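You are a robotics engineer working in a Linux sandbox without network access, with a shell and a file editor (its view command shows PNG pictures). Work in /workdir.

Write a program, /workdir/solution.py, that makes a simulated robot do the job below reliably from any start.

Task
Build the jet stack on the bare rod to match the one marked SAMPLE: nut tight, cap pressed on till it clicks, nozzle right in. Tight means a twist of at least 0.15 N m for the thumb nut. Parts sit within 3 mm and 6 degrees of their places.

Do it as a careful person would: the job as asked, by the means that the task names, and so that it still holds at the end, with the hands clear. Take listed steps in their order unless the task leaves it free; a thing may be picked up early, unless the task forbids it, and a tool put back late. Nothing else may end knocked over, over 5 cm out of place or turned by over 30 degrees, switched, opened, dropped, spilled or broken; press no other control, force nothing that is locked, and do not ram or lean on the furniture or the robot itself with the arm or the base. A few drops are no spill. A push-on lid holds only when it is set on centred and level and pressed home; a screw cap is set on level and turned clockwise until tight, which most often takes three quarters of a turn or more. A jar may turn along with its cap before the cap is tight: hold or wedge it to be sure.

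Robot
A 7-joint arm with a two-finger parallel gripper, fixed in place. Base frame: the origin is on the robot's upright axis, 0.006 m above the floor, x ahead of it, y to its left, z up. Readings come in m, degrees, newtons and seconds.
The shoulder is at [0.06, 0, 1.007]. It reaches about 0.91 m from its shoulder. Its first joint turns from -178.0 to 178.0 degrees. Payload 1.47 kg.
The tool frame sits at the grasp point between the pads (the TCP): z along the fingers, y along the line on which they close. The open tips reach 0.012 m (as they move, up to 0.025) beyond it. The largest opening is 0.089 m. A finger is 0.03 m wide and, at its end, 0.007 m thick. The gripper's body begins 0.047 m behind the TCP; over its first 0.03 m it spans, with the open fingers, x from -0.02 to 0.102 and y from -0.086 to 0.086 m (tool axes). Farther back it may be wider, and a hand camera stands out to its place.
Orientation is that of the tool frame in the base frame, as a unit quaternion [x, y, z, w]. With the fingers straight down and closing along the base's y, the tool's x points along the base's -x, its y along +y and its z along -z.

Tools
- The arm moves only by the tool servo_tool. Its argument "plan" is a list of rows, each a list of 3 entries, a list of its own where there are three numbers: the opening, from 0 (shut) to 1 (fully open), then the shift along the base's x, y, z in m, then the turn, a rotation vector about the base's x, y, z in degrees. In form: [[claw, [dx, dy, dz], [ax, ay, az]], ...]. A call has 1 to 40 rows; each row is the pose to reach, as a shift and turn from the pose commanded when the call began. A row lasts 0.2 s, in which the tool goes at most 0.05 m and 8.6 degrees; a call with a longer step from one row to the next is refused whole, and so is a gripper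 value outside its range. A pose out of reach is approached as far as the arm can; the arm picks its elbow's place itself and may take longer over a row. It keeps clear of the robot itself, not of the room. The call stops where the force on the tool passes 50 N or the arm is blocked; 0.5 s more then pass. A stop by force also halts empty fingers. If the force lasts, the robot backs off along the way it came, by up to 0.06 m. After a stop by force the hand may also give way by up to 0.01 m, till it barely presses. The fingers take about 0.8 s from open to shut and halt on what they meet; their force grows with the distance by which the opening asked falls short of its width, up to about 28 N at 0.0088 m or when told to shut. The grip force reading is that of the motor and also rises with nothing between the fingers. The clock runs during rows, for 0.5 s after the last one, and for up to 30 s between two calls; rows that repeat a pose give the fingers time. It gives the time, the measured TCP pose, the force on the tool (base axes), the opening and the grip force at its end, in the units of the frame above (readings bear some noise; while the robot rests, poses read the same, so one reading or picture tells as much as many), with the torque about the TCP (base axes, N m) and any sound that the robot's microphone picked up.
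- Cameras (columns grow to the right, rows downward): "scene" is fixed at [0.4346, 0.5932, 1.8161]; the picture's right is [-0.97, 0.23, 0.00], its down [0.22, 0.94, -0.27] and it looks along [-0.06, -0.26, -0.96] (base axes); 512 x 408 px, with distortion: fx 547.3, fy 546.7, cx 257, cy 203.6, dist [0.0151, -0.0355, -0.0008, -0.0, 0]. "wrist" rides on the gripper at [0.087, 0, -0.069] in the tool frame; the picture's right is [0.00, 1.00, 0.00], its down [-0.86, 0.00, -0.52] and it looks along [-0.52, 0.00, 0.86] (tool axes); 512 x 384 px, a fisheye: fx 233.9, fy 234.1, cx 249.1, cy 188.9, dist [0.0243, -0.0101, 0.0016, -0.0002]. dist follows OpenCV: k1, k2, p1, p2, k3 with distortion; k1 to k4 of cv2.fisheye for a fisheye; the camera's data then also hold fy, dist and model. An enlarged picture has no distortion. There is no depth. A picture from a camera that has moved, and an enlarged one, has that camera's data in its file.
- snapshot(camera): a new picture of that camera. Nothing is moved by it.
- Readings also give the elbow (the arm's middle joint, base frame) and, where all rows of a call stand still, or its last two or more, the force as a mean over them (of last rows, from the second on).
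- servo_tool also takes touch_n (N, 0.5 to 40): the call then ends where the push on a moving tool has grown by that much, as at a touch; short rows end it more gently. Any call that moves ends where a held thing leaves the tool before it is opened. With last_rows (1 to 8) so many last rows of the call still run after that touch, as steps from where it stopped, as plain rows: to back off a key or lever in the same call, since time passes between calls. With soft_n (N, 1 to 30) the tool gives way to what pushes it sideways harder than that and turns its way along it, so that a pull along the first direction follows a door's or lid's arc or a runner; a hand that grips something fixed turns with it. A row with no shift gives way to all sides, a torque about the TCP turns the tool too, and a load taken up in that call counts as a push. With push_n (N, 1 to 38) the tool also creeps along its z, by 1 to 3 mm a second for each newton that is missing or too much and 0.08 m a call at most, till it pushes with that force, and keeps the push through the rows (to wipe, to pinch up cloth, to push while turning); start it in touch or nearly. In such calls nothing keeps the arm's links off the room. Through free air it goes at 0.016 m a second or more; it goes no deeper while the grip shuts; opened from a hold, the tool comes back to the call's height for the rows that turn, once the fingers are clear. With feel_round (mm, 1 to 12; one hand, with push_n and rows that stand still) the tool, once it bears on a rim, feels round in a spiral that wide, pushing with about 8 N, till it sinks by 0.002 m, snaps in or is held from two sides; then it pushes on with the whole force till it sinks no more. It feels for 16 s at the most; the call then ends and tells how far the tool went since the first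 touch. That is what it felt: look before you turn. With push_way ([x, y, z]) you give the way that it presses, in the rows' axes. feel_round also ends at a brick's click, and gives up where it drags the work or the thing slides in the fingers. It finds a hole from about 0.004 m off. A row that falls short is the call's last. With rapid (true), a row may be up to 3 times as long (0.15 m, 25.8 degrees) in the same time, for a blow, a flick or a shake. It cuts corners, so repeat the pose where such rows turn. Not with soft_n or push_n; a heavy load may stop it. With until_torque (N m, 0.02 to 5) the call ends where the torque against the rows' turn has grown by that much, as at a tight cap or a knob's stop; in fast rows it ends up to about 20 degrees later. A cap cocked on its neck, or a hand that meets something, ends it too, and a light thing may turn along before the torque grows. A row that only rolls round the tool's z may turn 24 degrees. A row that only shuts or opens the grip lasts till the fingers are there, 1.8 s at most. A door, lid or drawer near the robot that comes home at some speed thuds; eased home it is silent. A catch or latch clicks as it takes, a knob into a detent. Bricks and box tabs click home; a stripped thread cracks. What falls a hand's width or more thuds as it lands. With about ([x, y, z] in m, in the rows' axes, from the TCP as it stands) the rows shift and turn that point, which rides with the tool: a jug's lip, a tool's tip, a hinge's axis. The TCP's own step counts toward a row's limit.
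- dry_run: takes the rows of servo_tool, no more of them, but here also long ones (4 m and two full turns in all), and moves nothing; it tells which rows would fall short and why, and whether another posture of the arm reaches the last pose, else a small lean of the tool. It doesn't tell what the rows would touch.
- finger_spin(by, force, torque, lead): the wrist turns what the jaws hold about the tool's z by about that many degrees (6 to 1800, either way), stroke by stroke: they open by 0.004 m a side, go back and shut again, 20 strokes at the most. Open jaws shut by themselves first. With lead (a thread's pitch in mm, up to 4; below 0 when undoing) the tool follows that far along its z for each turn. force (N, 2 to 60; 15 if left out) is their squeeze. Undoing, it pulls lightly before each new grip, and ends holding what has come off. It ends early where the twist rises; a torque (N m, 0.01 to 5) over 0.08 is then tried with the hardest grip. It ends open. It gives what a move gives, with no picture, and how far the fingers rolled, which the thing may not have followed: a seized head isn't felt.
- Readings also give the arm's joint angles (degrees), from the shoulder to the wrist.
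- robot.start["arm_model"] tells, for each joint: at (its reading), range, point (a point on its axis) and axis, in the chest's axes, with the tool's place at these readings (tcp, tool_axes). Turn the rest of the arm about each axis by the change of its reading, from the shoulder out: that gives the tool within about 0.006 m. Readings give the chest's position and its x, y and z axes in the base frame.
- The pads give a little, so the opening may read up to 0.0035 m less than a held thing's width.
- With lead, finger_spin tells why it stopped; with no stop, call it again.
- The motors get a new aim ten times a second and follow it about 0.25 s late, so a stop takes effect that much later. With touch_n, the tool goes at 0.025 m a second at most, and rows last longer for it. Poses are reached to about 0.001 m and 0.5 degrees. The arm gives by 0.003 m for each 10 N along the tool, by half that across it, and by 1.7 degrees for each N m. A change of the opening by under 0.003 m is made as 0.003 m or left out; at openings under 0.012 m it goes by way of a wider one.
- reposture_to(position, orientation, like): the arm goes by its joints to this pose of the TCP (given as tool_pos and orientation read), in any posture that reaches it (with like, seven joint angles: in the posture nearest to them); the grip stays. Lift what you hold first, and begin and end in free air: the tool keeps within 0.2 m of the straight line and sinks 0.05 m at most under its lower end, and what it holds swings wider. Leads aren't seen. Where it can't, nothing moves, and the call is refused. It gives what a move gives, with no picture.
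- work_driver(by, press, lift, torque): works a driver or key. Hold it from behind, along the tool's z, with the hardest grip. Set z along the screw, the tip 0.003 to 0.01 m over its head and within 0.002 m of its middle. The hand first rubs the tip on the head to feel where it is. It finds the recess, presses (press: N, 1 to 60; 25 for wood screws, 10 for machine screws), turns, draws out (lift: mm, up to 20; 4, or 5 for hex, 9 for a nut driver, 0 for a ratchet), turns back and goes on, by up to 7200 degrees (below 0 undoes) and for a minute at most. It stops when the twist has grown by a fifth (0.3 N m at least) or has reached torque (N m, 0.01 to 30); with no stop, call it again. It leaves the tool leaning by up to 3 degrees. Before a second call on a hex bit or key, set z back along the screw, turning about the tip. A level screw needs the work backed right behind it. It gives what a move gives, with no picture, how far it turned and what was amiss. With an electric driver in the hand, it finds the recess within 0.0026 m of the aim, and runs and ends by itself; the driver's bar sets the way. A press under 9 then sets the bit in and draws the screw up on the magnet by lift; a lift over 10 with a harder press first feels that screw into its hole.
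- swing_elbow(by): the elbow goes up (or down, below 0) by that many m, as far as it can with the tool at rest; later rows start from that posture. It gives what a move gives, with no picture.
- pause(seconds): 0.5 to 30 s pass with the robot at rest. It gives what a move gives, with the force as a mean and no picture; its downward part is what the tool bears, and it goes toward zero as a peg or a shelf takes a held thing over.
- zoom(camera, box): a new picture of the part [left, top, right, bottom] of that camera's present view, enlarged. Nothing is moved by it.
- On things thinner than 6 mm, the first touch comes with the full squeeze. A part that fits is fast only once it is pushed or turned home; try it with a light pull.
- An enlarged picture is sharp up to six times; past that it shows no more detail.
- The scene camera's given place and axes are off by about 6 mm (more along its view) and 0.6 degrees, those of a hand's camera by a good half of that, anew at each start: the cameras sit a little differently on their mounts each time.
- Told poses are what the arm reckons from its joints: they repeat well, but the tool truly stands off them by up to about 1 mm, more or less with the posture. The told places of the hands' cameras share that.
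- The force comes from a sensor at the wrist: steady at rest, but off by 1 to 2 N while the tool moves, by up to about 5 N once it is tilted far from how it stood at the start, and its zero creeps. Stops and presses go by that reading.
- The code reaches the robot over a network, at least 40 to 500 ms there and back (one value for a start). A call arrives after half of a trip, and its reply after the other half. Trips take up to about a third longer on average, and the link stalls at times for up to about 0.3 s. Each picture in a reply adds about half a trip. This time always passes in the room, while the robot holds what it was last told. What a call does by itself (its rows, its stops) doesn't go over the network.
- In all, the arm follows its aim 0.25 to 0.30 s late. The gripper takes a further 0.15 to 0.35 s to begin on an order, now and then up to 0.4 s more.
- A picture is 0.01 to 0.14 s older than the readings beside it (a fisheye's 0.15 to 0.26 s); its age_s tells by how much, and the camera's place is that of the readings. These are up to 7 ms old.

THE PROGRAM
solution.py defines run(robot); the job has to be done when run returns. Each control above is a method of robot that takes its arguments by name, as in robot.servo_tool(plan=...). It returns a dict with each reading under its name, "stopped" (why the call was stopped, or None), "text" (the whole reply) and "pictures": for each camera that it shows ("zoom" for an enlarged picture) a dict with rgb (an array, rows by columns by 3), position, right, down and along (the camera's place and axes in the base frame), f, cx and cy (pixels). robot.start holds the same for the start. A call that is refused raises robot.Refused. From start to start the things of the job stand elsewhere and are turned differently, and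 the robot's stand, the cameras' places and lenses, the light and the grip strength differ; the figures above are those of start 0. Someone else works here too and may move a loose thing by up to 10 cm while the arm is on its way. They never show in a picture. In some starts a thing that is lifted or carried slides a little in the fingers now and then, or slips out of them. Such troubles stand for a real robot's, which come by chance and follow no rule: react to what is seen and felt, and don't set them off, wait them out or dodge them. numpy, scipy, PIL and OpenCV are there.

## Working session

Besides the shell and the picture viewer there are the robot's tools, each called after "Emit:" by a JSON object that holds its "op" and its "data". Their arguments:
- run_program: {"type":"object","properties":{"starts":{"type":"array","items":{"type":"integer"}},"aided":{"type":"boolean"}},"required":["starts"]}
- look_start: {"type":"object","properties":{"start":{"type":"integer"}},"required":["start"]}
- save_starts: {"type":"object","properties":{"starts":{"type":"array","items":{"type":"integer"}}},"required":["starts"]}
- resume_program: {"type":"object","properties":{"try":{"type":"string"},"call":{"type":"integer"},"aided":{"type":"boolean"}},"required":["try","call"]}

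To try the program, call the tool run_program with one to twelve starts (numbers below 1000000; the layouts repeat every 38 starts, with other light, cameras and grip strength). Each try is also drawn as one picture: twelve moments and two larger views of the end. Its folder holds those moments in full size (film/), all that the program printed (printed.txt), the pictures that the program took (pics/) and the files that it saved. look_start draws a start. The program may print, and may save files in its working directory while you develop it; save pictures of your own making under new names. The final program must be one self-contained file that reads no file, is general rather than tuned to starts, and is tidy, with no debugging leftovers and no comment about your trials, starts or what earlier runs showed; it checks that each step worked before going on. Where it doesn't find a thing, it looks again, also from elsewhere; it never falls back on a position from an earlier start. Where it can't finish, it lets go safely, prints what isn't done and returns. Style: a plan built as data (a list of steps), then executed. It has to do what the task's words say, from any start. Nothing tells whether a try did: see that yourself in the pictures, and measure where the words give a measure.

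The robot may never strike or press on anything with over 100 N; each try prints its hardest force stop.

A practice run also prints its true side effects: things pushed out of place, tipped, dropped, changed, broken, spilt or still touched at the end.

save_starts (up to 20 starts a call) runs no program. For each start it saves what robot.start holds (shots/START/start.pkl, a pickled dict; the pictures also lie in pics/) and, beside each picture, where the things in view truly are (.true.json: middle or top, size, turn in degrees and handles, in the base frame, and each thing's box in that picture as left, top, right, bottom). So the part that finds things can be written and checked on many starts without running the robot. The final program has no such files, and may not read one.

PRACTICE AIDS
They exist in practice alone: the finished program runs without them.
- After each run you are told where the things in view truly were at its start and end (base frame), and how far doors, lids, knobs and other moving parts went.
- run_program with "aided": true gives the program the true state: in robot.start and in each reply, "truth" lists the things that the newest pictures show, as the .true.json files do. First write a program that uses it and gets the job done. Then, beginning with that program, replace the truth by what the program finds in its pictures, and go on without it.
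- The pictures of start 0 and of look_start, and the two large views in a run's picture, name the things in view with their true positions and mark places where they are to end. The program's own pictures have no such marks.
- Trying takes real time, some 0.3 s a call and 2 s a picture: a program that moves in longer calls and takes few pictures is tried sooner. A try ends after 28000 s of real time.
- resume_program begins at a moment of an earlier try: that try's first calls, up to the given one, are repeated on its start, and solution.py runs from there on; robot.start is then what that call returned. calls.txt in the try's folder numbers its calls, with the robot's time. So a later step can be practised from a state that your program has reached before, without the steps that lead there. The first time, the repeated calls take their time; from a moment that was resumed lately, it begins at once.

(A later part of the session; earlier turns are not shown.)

```bash
cd /workdir && ls -la . src dev runs && wc -l src/*.py && cat src/00_head.py src/10_shape.py src/20_parts.py
```

```text
.:
total 44
drwxr-xr-x  9 agent agent 4096 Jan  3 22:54 .
drwxr-xr-x 22 root  root  4096 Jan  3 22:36 ..
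drwxr-xr-x  2 agent agent 4096 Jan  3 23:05 dev
drwxr-xr-x  2 agent agent 4096 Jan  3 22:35 pics
drwxr-xr-x  8 agent agent 4096 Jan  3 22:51 runs
drwxr-xr-x 40 agent agent 4096 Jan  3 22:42 shots
-rw-r--r--  1 agent agent 6729 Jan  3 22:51 solution.py
drwxr-xr-x  2 agent agent 4096 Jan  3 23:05 src
drwxr-xr-x  3 agent agent 4096 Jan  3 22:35 start0
drwxr-xr-x  2 agent agent 4096 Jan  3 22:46 view

dev:
total 160
drwxr-xr-x 2 agent agent  4096 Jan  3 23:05 .
drwxr-xr-x 9 agent agent  4096 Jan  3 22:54 ..
-rw-r--r-- 1 agent agent   176 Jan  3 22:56 corr0.npy
-rw-r--r-- 1 agent agent  1606 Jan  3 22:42 e1.py
-rw-r--r-- 1 agent agent  2168 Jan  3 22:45 e2.py
-rw-r--r-- 1 agent agent  1511 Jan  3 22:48 e3.py
-rw-r--r-- 1 agent agent  1482 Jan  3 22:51 e4.py
-rw-r--r-- 1 agent agent   466 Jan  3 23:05 f1.py
-rw-r--r-- 1 agent agent  1497 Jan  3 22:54 g1.py
-rw-r--r-- 1 agent agent  2429 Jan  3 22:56 g2.py
-rw-r--r-- 1 agent agent  1545 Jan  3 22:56 g3.py
-rw-r--r-- 1 agent agent  3113 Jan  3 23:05 geo.py
-rw-r--r-- 1 agent agent   841 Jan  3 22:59 k1.py
-rw-r--r-- 1 agent agent 80920 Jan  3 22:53 layouts.pkl
-rw-r--r-- 1 agent agent  5241 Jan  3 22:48 lib0.py
-rw-r--r-- 1 agent agent  1266 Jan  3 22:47 m1.py
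-rw-r--r-- 1 agent agent  2688 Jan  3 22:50 m2.py
-rw-r--r-- 1 agent agent  2754 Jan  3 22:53 m3.py
-rw-r--r-- 1 agent agent   706 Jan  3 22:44 mont.py
-rw-r--r-- 1 agent agent   877 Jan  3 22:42 sheet.py

runs:
total 40
drwxr-xr-x 8 agent agent  4096 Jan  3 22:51 .
drwxr-xr-x 9 agent agent  4096 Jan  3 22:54 ..
drwxr-xr-x 3 agent agent  4096 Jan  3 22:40 002_start1
drwxr-xr-x 4 agent agent  4096 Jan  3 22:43 004_start0
drwxr-xr-x 4 agent agent  4096 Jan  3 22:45 005_start0
drwxr-xr-x 4 agent agent  4096 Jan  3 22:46 006_start0
drwxr-xr-x 4 agent agent 12288 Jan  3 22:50 007_start0
drwxr-xr-x 4 agent agent  4096 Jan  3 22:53 008_start0

src:
total 56
drwxr-xr-x 2 agent agent 4096 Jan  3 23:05 .
drwxr-xr-x 9 agent agent 4096 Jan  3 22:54 ..
-rw-r--r-- 1 agent agent 2143 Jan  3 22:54 00_head.py
-rw-r--r-- 1 agent agent 3521 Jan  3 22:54 10_shape.py
-rw-r--r-- 1 agent agent 3391 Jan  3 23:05 20_parts.py
-rw-r--r-- 1 agent agent 9486 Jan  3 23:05 30_view.py
-rw-r--r-- 1 agent agent 3818 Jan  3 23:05 35_find.py
-rw-r--r-- 1 agent agent 9982 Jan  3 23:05 40_model.py
-rw-r--r-- 1 agent agent 6895 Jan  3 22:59 50_arm.py
   85 src/00_head.py
   79 src/10_shape.py
   70 src/20_parts.py
  191 src/30_view.py
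   86 src/35_find.py
  201 src/40_model.py
  147 src/50_arm.py
  859 total
"""Builds the jet stack on the bare rod so that it matches the sample.

Lengths are in metres and angles in degrees, except for the drawings of the
parts and of the hand, which are in millimetres.
"""
from dataclasses import dataclass

import cv2
import numpy as np
from scipy.optimize import least_squares
from scipy.sparse.csgraph import dijkstra
from scipy.spatial.transform import Rotation

MM = 1e-3
X, Y, Z = np.eye(3)


class Trouble(Exception):
    """A step did not work, and may be tried again."""


# ---------------------------------------------------------------- geometry

def unit(v):
    v = np.asarray(v, float)
    return v / (np.linalg.norm(v, axis=-1, keepdims=True) + 1e-15)


def turn(axis, degrees):
    return Rotation.from_rotvec(unit(axis) * np.radians(degrees)).as_matrix()


def rotvec(matrix):
    return Rotation.from_matrix(matrix).as_rotvec(degrees=True)


def angle(a, b):
    return np.degrees(np.arccos(np.clip(unit(a) @ unit(b), -1, 1)))


def swing(a, b):
    """The least turn that takes direction a to direction b."""
    return turn(np.cross(a, b), angle(a, b))


def heading(v):
    return np.degrees(np.arctan2(v[1], v[0]))


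def flat(v):
    return np.asarray(v, float) * (1, 1, 0)


def apart(a, b):
    """Distance as seen from above."""
    return np.linalg.norm(flat(a - b), axis=-1)


class Pose:
    """A place p and axes R. pose @ other chains poses, pose(points) maps points."""

    def __init__(self, p=(0, 0, 0), R=np.eye(3)):
        self.p, self.R = np.array(p, float), np.array(R, float)

    def __call__(self, points):
        return np.asarray(points) @ self.R.T + self.p

    def __matmul__(self, other):
        return Pose(self(other.p), self.R @ other.R)

    def __add__(self, shift):
        return Pose(self.p + shift, self.R)

    @property
    def inv(self):
        return Pose(-self.p @ self.R, self.R.T)

    @property
    def axis(self):
        return self.R[:, 2]

    def nudged(self, twist):
        """Shifted by twist[:3] and turned in place by twist[3:] (radians)."""
        return Pose(self.p + twist[:3], Rotation.from_rotvec(twist[3:]).as_matrix() @ self.R)


# ---------------------------------------------------------------- shapes

class Body:
    """A section (radius, height) swept round an axis: round, or with flat sides."""
    CELL = 0.1 * MM

    def __init__(self, section, sides=0, pose=Pose()):
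        self.section, self.sides, self.pose = np.array(section, float) * MM, sides, pose
        cells = np.round(self.section / self.CELL).astype(np.int32) + (0, 4)
        solid = np.zeros(cells.max(0)[::-1] + 4, np.uint8)
        cv2.fillPoly(solid, [cells], 1)
        self.solid = cv2.erode(solid, np.ones((5, 5), np.uint8)) > 0

    def outline(self, a):
        """Points of the cross-section of radius 1 at the angles a, and its direction there."""
        face, scale = a, np.ones_like(a)
        if self.sides:
            step = 2 * np.pi / self.sides
            face = np.round(a / step) * step
            scale = 1 / np.cos(a - face)
        return (np.c_[scale * np.cos(a), scale * np.sin(a), 0 * a],
                np.c_[-np.sin(face), np.cos(face), 0 * a])

    def contains(self, points):
        x, y, z = np.moveaxis(self.pose.inv(points), -1, 0)
        r = np.hypot(x, y)
        if self.sides:
            step = 2 * np.pi / self.sides
            r = r * np.cos((np.arctan2(y, x) + step / 2) % step - step / 2)
        rows, cols = self.solid.shape
        return self.solid[np.clip(z / self.CELL + 4.5, 0, rows - 1).astype(int),
                          np.minimum(r / self.CELL + 0.5, cols - 1).astype(int)]

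    def edges(self, eye, gap):
        """Points, about gap apart, on rims, ridges and outlines as seen from eye."""
        eye = self.pose.inv(eye)
        points, ways = [], []
        for (r, z), (r2, z2) in zip(self.section, np.roll(self.section, -1, 0)):
            if r == 0:
                continue
            count = 12 * int(np.ceil(2 * np.pi * r / gap / 12))
            rim, way = self.outline((np.arange(count) + 0.5) * 2 * np.pi / count)
            points.append(rim * r + Z * z)
            ways.append(way)
            if z == z2 or r2 == 0:
                continue
            if self.sides:
                angles = (np.arange(self.sides) + 0.5) * 2 * np.pi / self.sides
            else:
                cosine = (r + (r2 - r) * (eye[2] - z) / (z2 - z)) / (np.hypot(*eye[:2]) + 1e-9)
                if abs(cosine) > 0.98:
                    continue
                angles = np.arctan2(eye[1], eye[0]) + np.arccos(cosine) * np.array([-1, 1])
            count = int(np.hypot(r2 - r, z2 - z) / gap)
            for out in self.outline(angles)[0]:
                line = out * (r2 - r) + Z * (z2 - z)
                points.append(out * r + Z * z + np.outer((np.arange(count) + 0.5) / max(count, 1), line))
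                ways.append(np.tile(unit(line), (count, 1)))
        return self.pose(np.vstack(points)), np.vstack(ways) @ self.pose.R.T


class Shape:
    """A rigid thing made of bodies."""
    SIGHT = np.r_[0.4:4:0.4, 4:20:1, 20:70:2] * MM

    def __init__(self, *bodies):
        self.bodies = bodies

    def contains(self, points):
        return np.any([body.contains(points) for body in self.bodies], axis=0)

    def edges(self, eye, gap):
        """The edge points that the thing itself leaves in sight, and their directions."""
        points, ways = map(np.vstack, zip(*(body.edges(eye, gap) for body in self.bodies)))
        sight = points[:, None] + unit(eye - points)[:, None] * self.SIGHT[:, None]
        seen = ~self.contains(sight).any(1)
        return points[seen], ways[seen]


def tube(outer, inner, height, bevel):
    return Shape(Body([(inner + bevel, 0), (outer, 0), (outer, height - 0.15),
                       (inner + bevel, height), (inner, height - bevel), (inner, bevel)]))


def skirt(outer, recess, seat, spigot=None):
    top = [(spigot, 14), (spigot, 18.6), (spigot - 1.35, 20), (3.3, 20)] if spigot else [(3.3, 14)]
    return Shape(Body([(3.3, 9), (recess, 9), (recess, 0), (outer, 0), (outer, 9), (seat, 14)] + top))


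@dataclass(frozen=True)
class Part:
    """A loose part. Its own frame has z along its axis, from the end that goes on first."""
    name: str
    kind: str
    metal: str
    shape: Shape
    radius: float
    height: float
    band: tuple     # the stretch of its axis where the fingers can hold it
    seat: float     # how high above the bench it sits in the sample


def part(name, kind, metal, shape, radius, height, band, seat):
    return Part(name, kind, metal, shape, radius * MM, height * MM, (band[0] * MM, band[1] * MM), seat * MM)


RING = part("splash ring", "ring", "copper", tube(29.4, 24.4, 10, 1.25), 29.4, 10, (0, 10), 30)
CHIMNEYS = [
    part(f"{size} chimney", "chimney", "steel", tube(r, r - 2.6, h, 0.6), r, h, (0, h), seat)
    for size, r, h, seat in (("widest", 24, 32, 30), ("wide", 19, 28, 67),
                             ("narrow", 14, 26, 100), ("narrowest", 9.5, 24, 131))]
SKIRTS = [
    part("widest skirt", "skirt", "steel", skirt(29.5, 24.3, 19.5, 16.1), 29.5, 20, (0, 9), 53),
    part("wide skirt", "skirt", "steel", skirt(24.5, 19.3, 14.5, 11.1), 24.5, 20, (0, 9), 86),
    part("narrow skirt", "skirt", "steel", skirt(19.5, 14.3, 10, 6.6), 19.5, 20, (0, 9), 117),
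    part("narrowest skirt", "skirt", "steel", skirt(15, 9.8, 8), 15, 14, (0, 9), 146)]
NUT = part("thumb nut", "nut", "brass",
           Shape(Body([(3.3, 0), (6.8, 0), (6.8, 3), (10.8, 3), (10.8, 13), (3.3, 13)])), 11, 13, (3, 13), 160)
CAP = part("cold cap", "cap", "copper",
           Shape(Body([(0, 9), (3.3, 9), (3.3, 0), (14, 0), (14, 13), (13, 14), (0, 14)])), 14, 14, (0, 13), 174.5)
NOZZLE = part("ejector nozzle", "nozzle", "brass",
              Shape(Body([(0, 0), (4.2, 0), (5.5, 1.3), (5.5, 15), (0, 15)]),
                    Body([(0, 15), (8, 15), (8, 37), (0, 37)], sides=6),
                    Body([(0, 37), (5, 37), (5, 41.3), (4.3, 42), (0, 42)])), 9.2, 42, (15, 37), 18)
PARTS = [RING, *CHIMNEYS, *SKIRTS, NUT, CAP, NOZZLE]

# A stand's frame: on the bench under its rod, x out of its port, y toward the wall.
ROD_TOP = 183.4 * MM
PORT_MOUTH = np.array([50, 0, 18]) * MM
STAND = Shape(
    Body([(0, 6), (32.9, 6), (32.9, 29), (31.9, 30), (21.1, 30), (21.1, 34.5), (19.6, 36), (2.95, 36),
          (2.95, 181.4), (1.95, 183.4), (0, 183.4)]),
    Body([(0, 30), (11, 30), (11, 49.9), (7, 50), (5.8, 48.8), (5.8, 31), (0, 31)],
         pose=Pose(Z * 18 * MM, turn(Y, 90))),
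    *(Body([(0, 6), (4, 6), (4, 9), (0, 9)], 6, Pose((x * MM, y * MM, 0))) for x in (-44, 44) for y in (-40, 40)))


def seat_of(part):
    """A part's pose in its stand's frame once it is home."""
    if part is NOZZLE:
        return Pose(PORT_MOUTH - X * part.band[0], turn(Y, 90))
    return Pose(Z * part.seat)


def assembly(parts):
    return Shape(*STAND.bodies, *(Body(body.section / MM, body.sides, seat_of(part) @ body.pose)
                                  for part in parts for body in part.shape.bodies))
```

```bash
cd /workdir && cat src/30_view.py src/35_find.py
```

```text
# ---------------------------------------------------------------- pictures

class View:
    """A picture with the pose (right, down, along) and the lens of its camera."""

    def __init__(self, picture, correction=Pose()):
        self.rgb = np.asarray(picture["rgb"], np.float32)
        axes = np.c_[picture["right"], picture["down"], picture["along"]]
        self.told = Pose(picture["position"], Rotation.from_matrix(axes).as_matrix())
        self.pose = self.told @ correction
        self.focal = np.array([picture["f"], picture.get("fy", picture["f"])])
        self.centre = np.array([picture["cx"], picture["cy"]])
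        self.fisheye = picture.get("model") == "fisheye"
        self.dist = np.asarray(picture.get("dist", np.zeros(5)), float)
        self.size = np.array(self.rgb.shape[1::-1])
        self.hides = None
        self.ridge_maps = {}

    def project(self, points, pose=None):
        x, y, z = np.moveaxis((pose or self.pose).inv(points), -1, 0)
        k = self.dist
        if self.fisheye:
            r = np.hypot(x, y) + 1e-12
            a = np.minimum(np.arctan2(r, z), 1.7)
            scale = a * np.polyval([k[3], k[2], k[1], k[0], 1], a * a) / r
            x, y = x * scale, y * scale
        else:
            x, y = x / np.maximum(z, 1e-3), y / np.maximum(z, 1e-3)
            r2 = np.minimum(x * x + y * y, 1)
            scale = np.polyval([k[4], k[1], k[0], 1], r2)
            x, y = (x * scale + 2 * k[2] * x * y + k[3] * (r2 + 2 * x * x),
                    y * scale + 2 * k[3] * x * y + k[2] * (r2 + 2 * y * y))
        return np.stack([x, y], -1) * self.focal + self.centre

    def shows(self, points, border=3):
        """Which points lie in the picture and not behind the hand."""
        pixels = self.project(points)
        inside = ((pixels >= border) & (pixels < self.size - border)).all(-1)
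        inside &= unit(points - self.pose.p) @ self.pose.axis > 0.5
        return inside & ~self.hides(points) if self.hides else inside

    def pixel_size(self, point):
        return max(self.pose.inv(point)[2], 0.03) / self.focal[0]

    def colours(self, points):
        return sample(self.rgb, self.project(points))

    def lift(self, pixel, near, normal=Z):
        """The point seen at pixel, in the plane through near."""
        plane = swing(Z, normal + 1e-9 * X)[:, :2].T
        for _ in range(6):
            here = self.project(near)
            slope = (self.project(near + plane * 1e-4) - here) / 1e-4
            step = np.linalg.lstsq(slope.T, pixel - here, rcond=None)[0] @ plane
            near = near + step / max(1, np.linalg.norm(step) / 0.1)
        return near

    def ridges(self, shrink):
        """Edge strength in the shrunk picture, for each of eight directions across the edge."""
        if shrink not in self.ridge_maps:
            image = cv2.resize(self.rgb, None, fx=1 / shrink, fy=1 / shrink, interpolation=cv2.INTER_AREA)
            image = cv2.GaussianBlur(image, (0, 0), 0.7)
            grid = np.dstack(np.meshgrid(*map(np.arange, image.shape[1::-1])))
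            dx, dy = (cv2.Scharr(image, -1, *order) / 32 for order in ((1, 0), (0, 1)))
            whole = (dx * dx + dy * dy).sum(2) + 1e-6
            maps = []
            for a in np.arange(8) * np.pi / 8:
                way = np.float32([np.cos(a), np.sin(a)])
                slope = np.linalg.norm(dx * way[0] + dy * way[1], axis=2)
                crest = slope >= np.maximum(sample(slope, grid + way), sample(slope, grid - way))
                ridge = crest * clearness(slope, image) * (slope * slope / whole) ** 2
                maps.append(np.maximum(ridge, 0.7 * cv2.dilate(ridge, np.ones((3, 3)))))
            self.ridge_maps[shrink] = np.array(maps)
        return self.ridge_maps[shrink]


def clearness(slope, colour):
    """From 0 for grain to 1 for a plain edge."""
    contrast = slope / (colour.mean(-1) + 40)
    return contrast ** 2 / (contrast ** 2 + 0.05 ** 2)


def sample(image, pixels):
    grid = np.clip(pixels, -9, 9999).reshape(len(pixels), -1, 2).astype(np.float32)
    values = cv2.remap(image, grid, None, cv2.INTER_LINEAR, borderMode=cv2.BORDER_REPLICATE)
    return values.reshape(pixels.shape[:-1] + image.shape[2:])


class Outline:
    """The visible edges of a shape, laid over a picture."""

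    def __init__(self, view, shape, pose, spacing=5):
        size = view.pixel_size(pose.p)
        points, ways = shape.edges(pose.inv(view.pose.p), max(spacing * size, 0.6 * MM))
        seen = view.shows(pose(points))
        self.view, self.points, self.share = view, points[seen], seen.mean()
        self.pixels = view.project(pose(self.points))
        along = view.project(pose(self.points + ways[seen] * 1e-4)) - self.pixels
        self.length = np.minimum(np.linalg.norm(along, axis=1) * size / 1e-4, 1)
        self.along = unit(along)
        self.normals = self.along[:, ::-1] * (1, -1)


class Trace(Outline):
    """An outline with the edges that the picture has within reach (pixels) of each of its points."""
    STEP = 0.5

    def __init__(self, view, shape, pose, reach):
        super().__init__(view, shape, pose)
        if len(self.points) < 12:
            raise Trouble("the camera does not see enough")
        self.offsets = np.arange(-reach - 4, reach + 4.1, self.STEP)
        line = self.pixels[:, None] + self.normals[:, None] * self.offsets[:, None]
        image = cv2.GaussianBlur(view.rgb, (0, 0), 0.8)
        colour = np.mean([sample(image, line + self.along[:, None] * s) for s in (-2, -1, 0, 1, 2)], 0)
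        slope = np.linalg.norm(np.gradient(colour, self.STEP, axis=1), axis=2)
        left, right = np.roll(slope, 1, 1), np.roll(slope, -1, 1)
        self.strength = ((slope > left) & (slope >= right)) * clearness(slope, colour)
        self.strength[:, [0, -1]] = 0
        bend = np.minimum(left - 2 * slope + right, -1e-6)
        self.peaks = self.offsets + self.STEP * np.clip(0.5 * (left - right) / bend, -1, 1)

    def across(self, pose, camera=None):
        """How far each edge point moves across its edge, in pixels, with the shape at pose."""
        return ((self.view.project(pose(self.points), camera) - self.pixels) * self.normals).sum(1)

    def nearest(self, across, blur):
        """The picture's best edge near each point, and how well it supports that point."""
        support = self.strength * np.exp(-0.5 * ((self.peaks - across[:, None]) / blur) ** 2)
        best = np.arange(len(across)), support.argmax(1)
        return self.peaks[best], support[best] * self.length


def search(view, shape, poses, reach, detail, normal=Z):
    """Slides each pose by up to reach in its plane to where its edges match best, down to
    the size detail. Gives (match, pose) pairs, the best first."""
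    size = view.pixel_size(poses[0].p)
    shrink = max(1, round(detail / size))
    span = int(reach / size / shrink) + 1
    ridges = np.pad(view.ridges(shrink), ((0, 0), (span, span + 1), (span, span + 1)))
    found = []
    for pose in poses:
        line = Outline(view, shape, pose, 3 * shrink)
        if line.share < 0.3:
            continue
        cells = ((line.pixels + 0.5) / shrink).astype(int)
        ways = np.round(np.arctan2(line.normals[:, 1], line.normals[:, 0]) * 8 / np.pi).astype(int) % 8
        match = sum(float(length) * ridges[way, v:v + 2 * span + 1, u:u + 2 * span + 1]
                    for (u, v), way, length in zip(cells, ways, line.length)) / line.length.sum()
        slide = (np.array(np.unravel_index(match.argmax(), match.shape)[::-1]) - span) * shrink
        middle = pose(line.points.mean(0))
        found.append((match.max(), pose + (view.lift(view.project(middle) + slide, middle, normal) - middle)))
    return sorted(found, key=lambda pair: -pair[0])


def refine(view, shape, pose, freedom, blurs=(3, 2, 1.2, 0.8)):
    """Fits a pose to a fraction of a pixel. Each row of freedom is a likely nudge of it.
    Gives the share of the edges that match, and the pose."""
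    start, amount = pose, np.zeros(len(freedom))
    for blur in blurs:
        trace = Trace(view, shape, pose, 4 * blur)
        for _ in range(3):
            across = trace.across(pose)
            slopes = np.array([trace.across(pose.nudged(row * 0.01)) - across for row in freedom]) * 100
            target, support = trace.nearest(across, blur)
            weighted = slopes * support / (3 * blur) ** 2
            amount += np.linalg.solve(weighted @ slopes.T + np.eye(len(amount)),
                                      weighted @ (target - across) - amount)
            pose = start.nudged(amount @ freedom)
    return trace.nearest(trace.across(pose), 1)[1].sum() / trace.length.sum(), pose


def calibrate(sightings, shape):
    """From (view, pose found in it) pairs of one upright shape: its true pose, the error
    of the hand camera's mount, and how many pixels the two leave unexplained."""
    lines = [Outline(view, shape, pose, 15) for view, pose in sightings]
    guess = sightings[0][1]
    guess = Pose(guess.p, turn(Z, heading(guess.R[:, 0])))

    def unpack(x):
        return guess.nudged(np.r_[x[:3], 0, 0, x[3]]), Pose().nudged(x[4:])

    def misses(x):
        pose, correction = unpack(x)
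        return np.concatenate([line.across(pose, line.view.told @ correction) for line in lines])

    x = least_squares(lambda x: np.r_[misses(x) / 5, x[4:7] / (4 * MM), x[7:] / 0.006],
                      np.zeros(10), x_scale=1e-3).x
    return *unpack(x), misses(x).std()


# ---------------------------------------------------------------- finding things in a picture

def ground(frame, xs, ys, cell, height=0.0):
    """A level grid of points in frame, rows along its y."""
    x, y = np.meshgrid(np.arange(*xs, cell), np.arange(*ys, cell))
    return frame(np.dstack([x, y, np.full_like(x, height)]))


def tints(colours):
    """Warmth (red over blue), redness (red over green) and brightness, all as logarithms."""
    red, green, blue = np.moveaxis(np.log(colours + 6), -1, 0)
    return red - blue, red - green, np.log(colours.mean(-1) + 6)


def mat_tints(colours):
    """The usual tints of the blue mat among colours."""
    warmth, redness, light = tints(colours)
    blue = (warmth < -0.35) & (light > 3.2)
    if blue.sum() < 50:
        raise Trouble("the bench is not in view")
    return [np.median(tint[blue]) for tint in (warmth, redness, light)]


def ring_mean(image, inner, outer):
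    r = np.hypot(*np.mgrid[-outer:outer + 1, -outer:outer + 1])
    ring = (r >= inner) & (r <= outer)
    return cv2.filter2D(image.astype(np.float32), -1, ring / ring.sum())


def spot_stands(view, level):
    """Rough places of the bare stand (steel on a deep blue plate) and of the sample (on a red plate)."""
    points = ground(Pose(Z * level), (-0.4, 1.0), (-1.0, 1.0), 4 * MM)
    colours, seen = view.colours(points), view.shows(points)
    warmth, redness, _ = tints(colours)
    mat_warmth, mat_redness, _ = mat_tints(colours[seen])
    blue = seen & (warmth < mat_warmth / 2)
    deep = blue & (redness - warmth > mat_redness - mat_warmth + 0.12)
    red = ring_mean(seen & (redness > 0.9), 8, 13) * np.minimum(ring_mean(blue, 20, 30), 0.3) / 0.3
    bare = ring_mean(deep, 9, 12) * ring_mean(seen & ~blue, 0, 6) * ring_mean(blue, 18, 24)
    bare *= cv2.dilate(red, np.ones((151, 151))) > 0.2
    if bare.max() < 0.2:
        raise Trouble("the stands are not in view")
    stand = points[np.unravel_index(bare.argmax(), bare.shape)]
    red *= apart(points, stand) < 0.42
    return stand, points[np.unravel_index(red.argmax(), red.shape)]


def loosely(shift, spin=0.0, lean=0.0, rise=None):
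    """Likely nudges of a pose: sideways, up, leaning and about the upright."""
    sizes = np.r_[shift, shift, shift if rise is None else rise, np.radians([lean, lean, spin])]
    return np.diag(sizes)[sizes > 0]


def fit_stand(view, shape, guess, reach, yaws, rises):
    """Finds a stand within reach of guess, turned by one of yaws and higher by one of rises."""
    sight = (guess.p - view.pose.p) / (guess.p - view.pose.p)[2]
    turned = [Pose(guess.p, turn(Z, yaw) @ guess.R) for yaw in yaws]
    pose = first(search(view, shape, turned, reach, 2 * MM))[1]
    pose = first(search(view, shape, [pose + sight * rise for rise in rises], 5 * MM, 0.8 * MM))[1]
    match, pose = refine(view, shape, pose, loosely(5 * MM, 3, 0.4), (5, 3, 2, 1.2, 0.8))
    if match < 0.4:
        raise Trouble("the stand does not look as it should")
    return pose


def first(found):
    if not found:
        raise Trouble("the camera does not see enough")
    return found[0]


def bench_edges(views, stand):
    """Where the mat ends in front of the stand and behind it, at the wall (along the stand's y)."""
    cell, half = 2 * MM, 0.34
    points = ground(stand, (-0.3, 0.3), (-half, half), cell)
    blue = seen = 0
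    for view in views:
        colours, shown = view.colours(points), view.shows(points)
        blue = blue + (shown & (tints(colours)[0] < mat_tints(colours[shown])[0] / 2)).sum(1)
        seen = seen + shown.sum(1)
    ys = np.arange(-half, half, cell)[(blue < 0.25 * seen) & (seen > 60)]
    if not (ys < -0.08).any() or not (ys > 0.08).any():
        raise Trouble("the bench's edges are not in view")
    return ys[ys < -0.08].max(), ys[ys > 0.08].min() - cell
```

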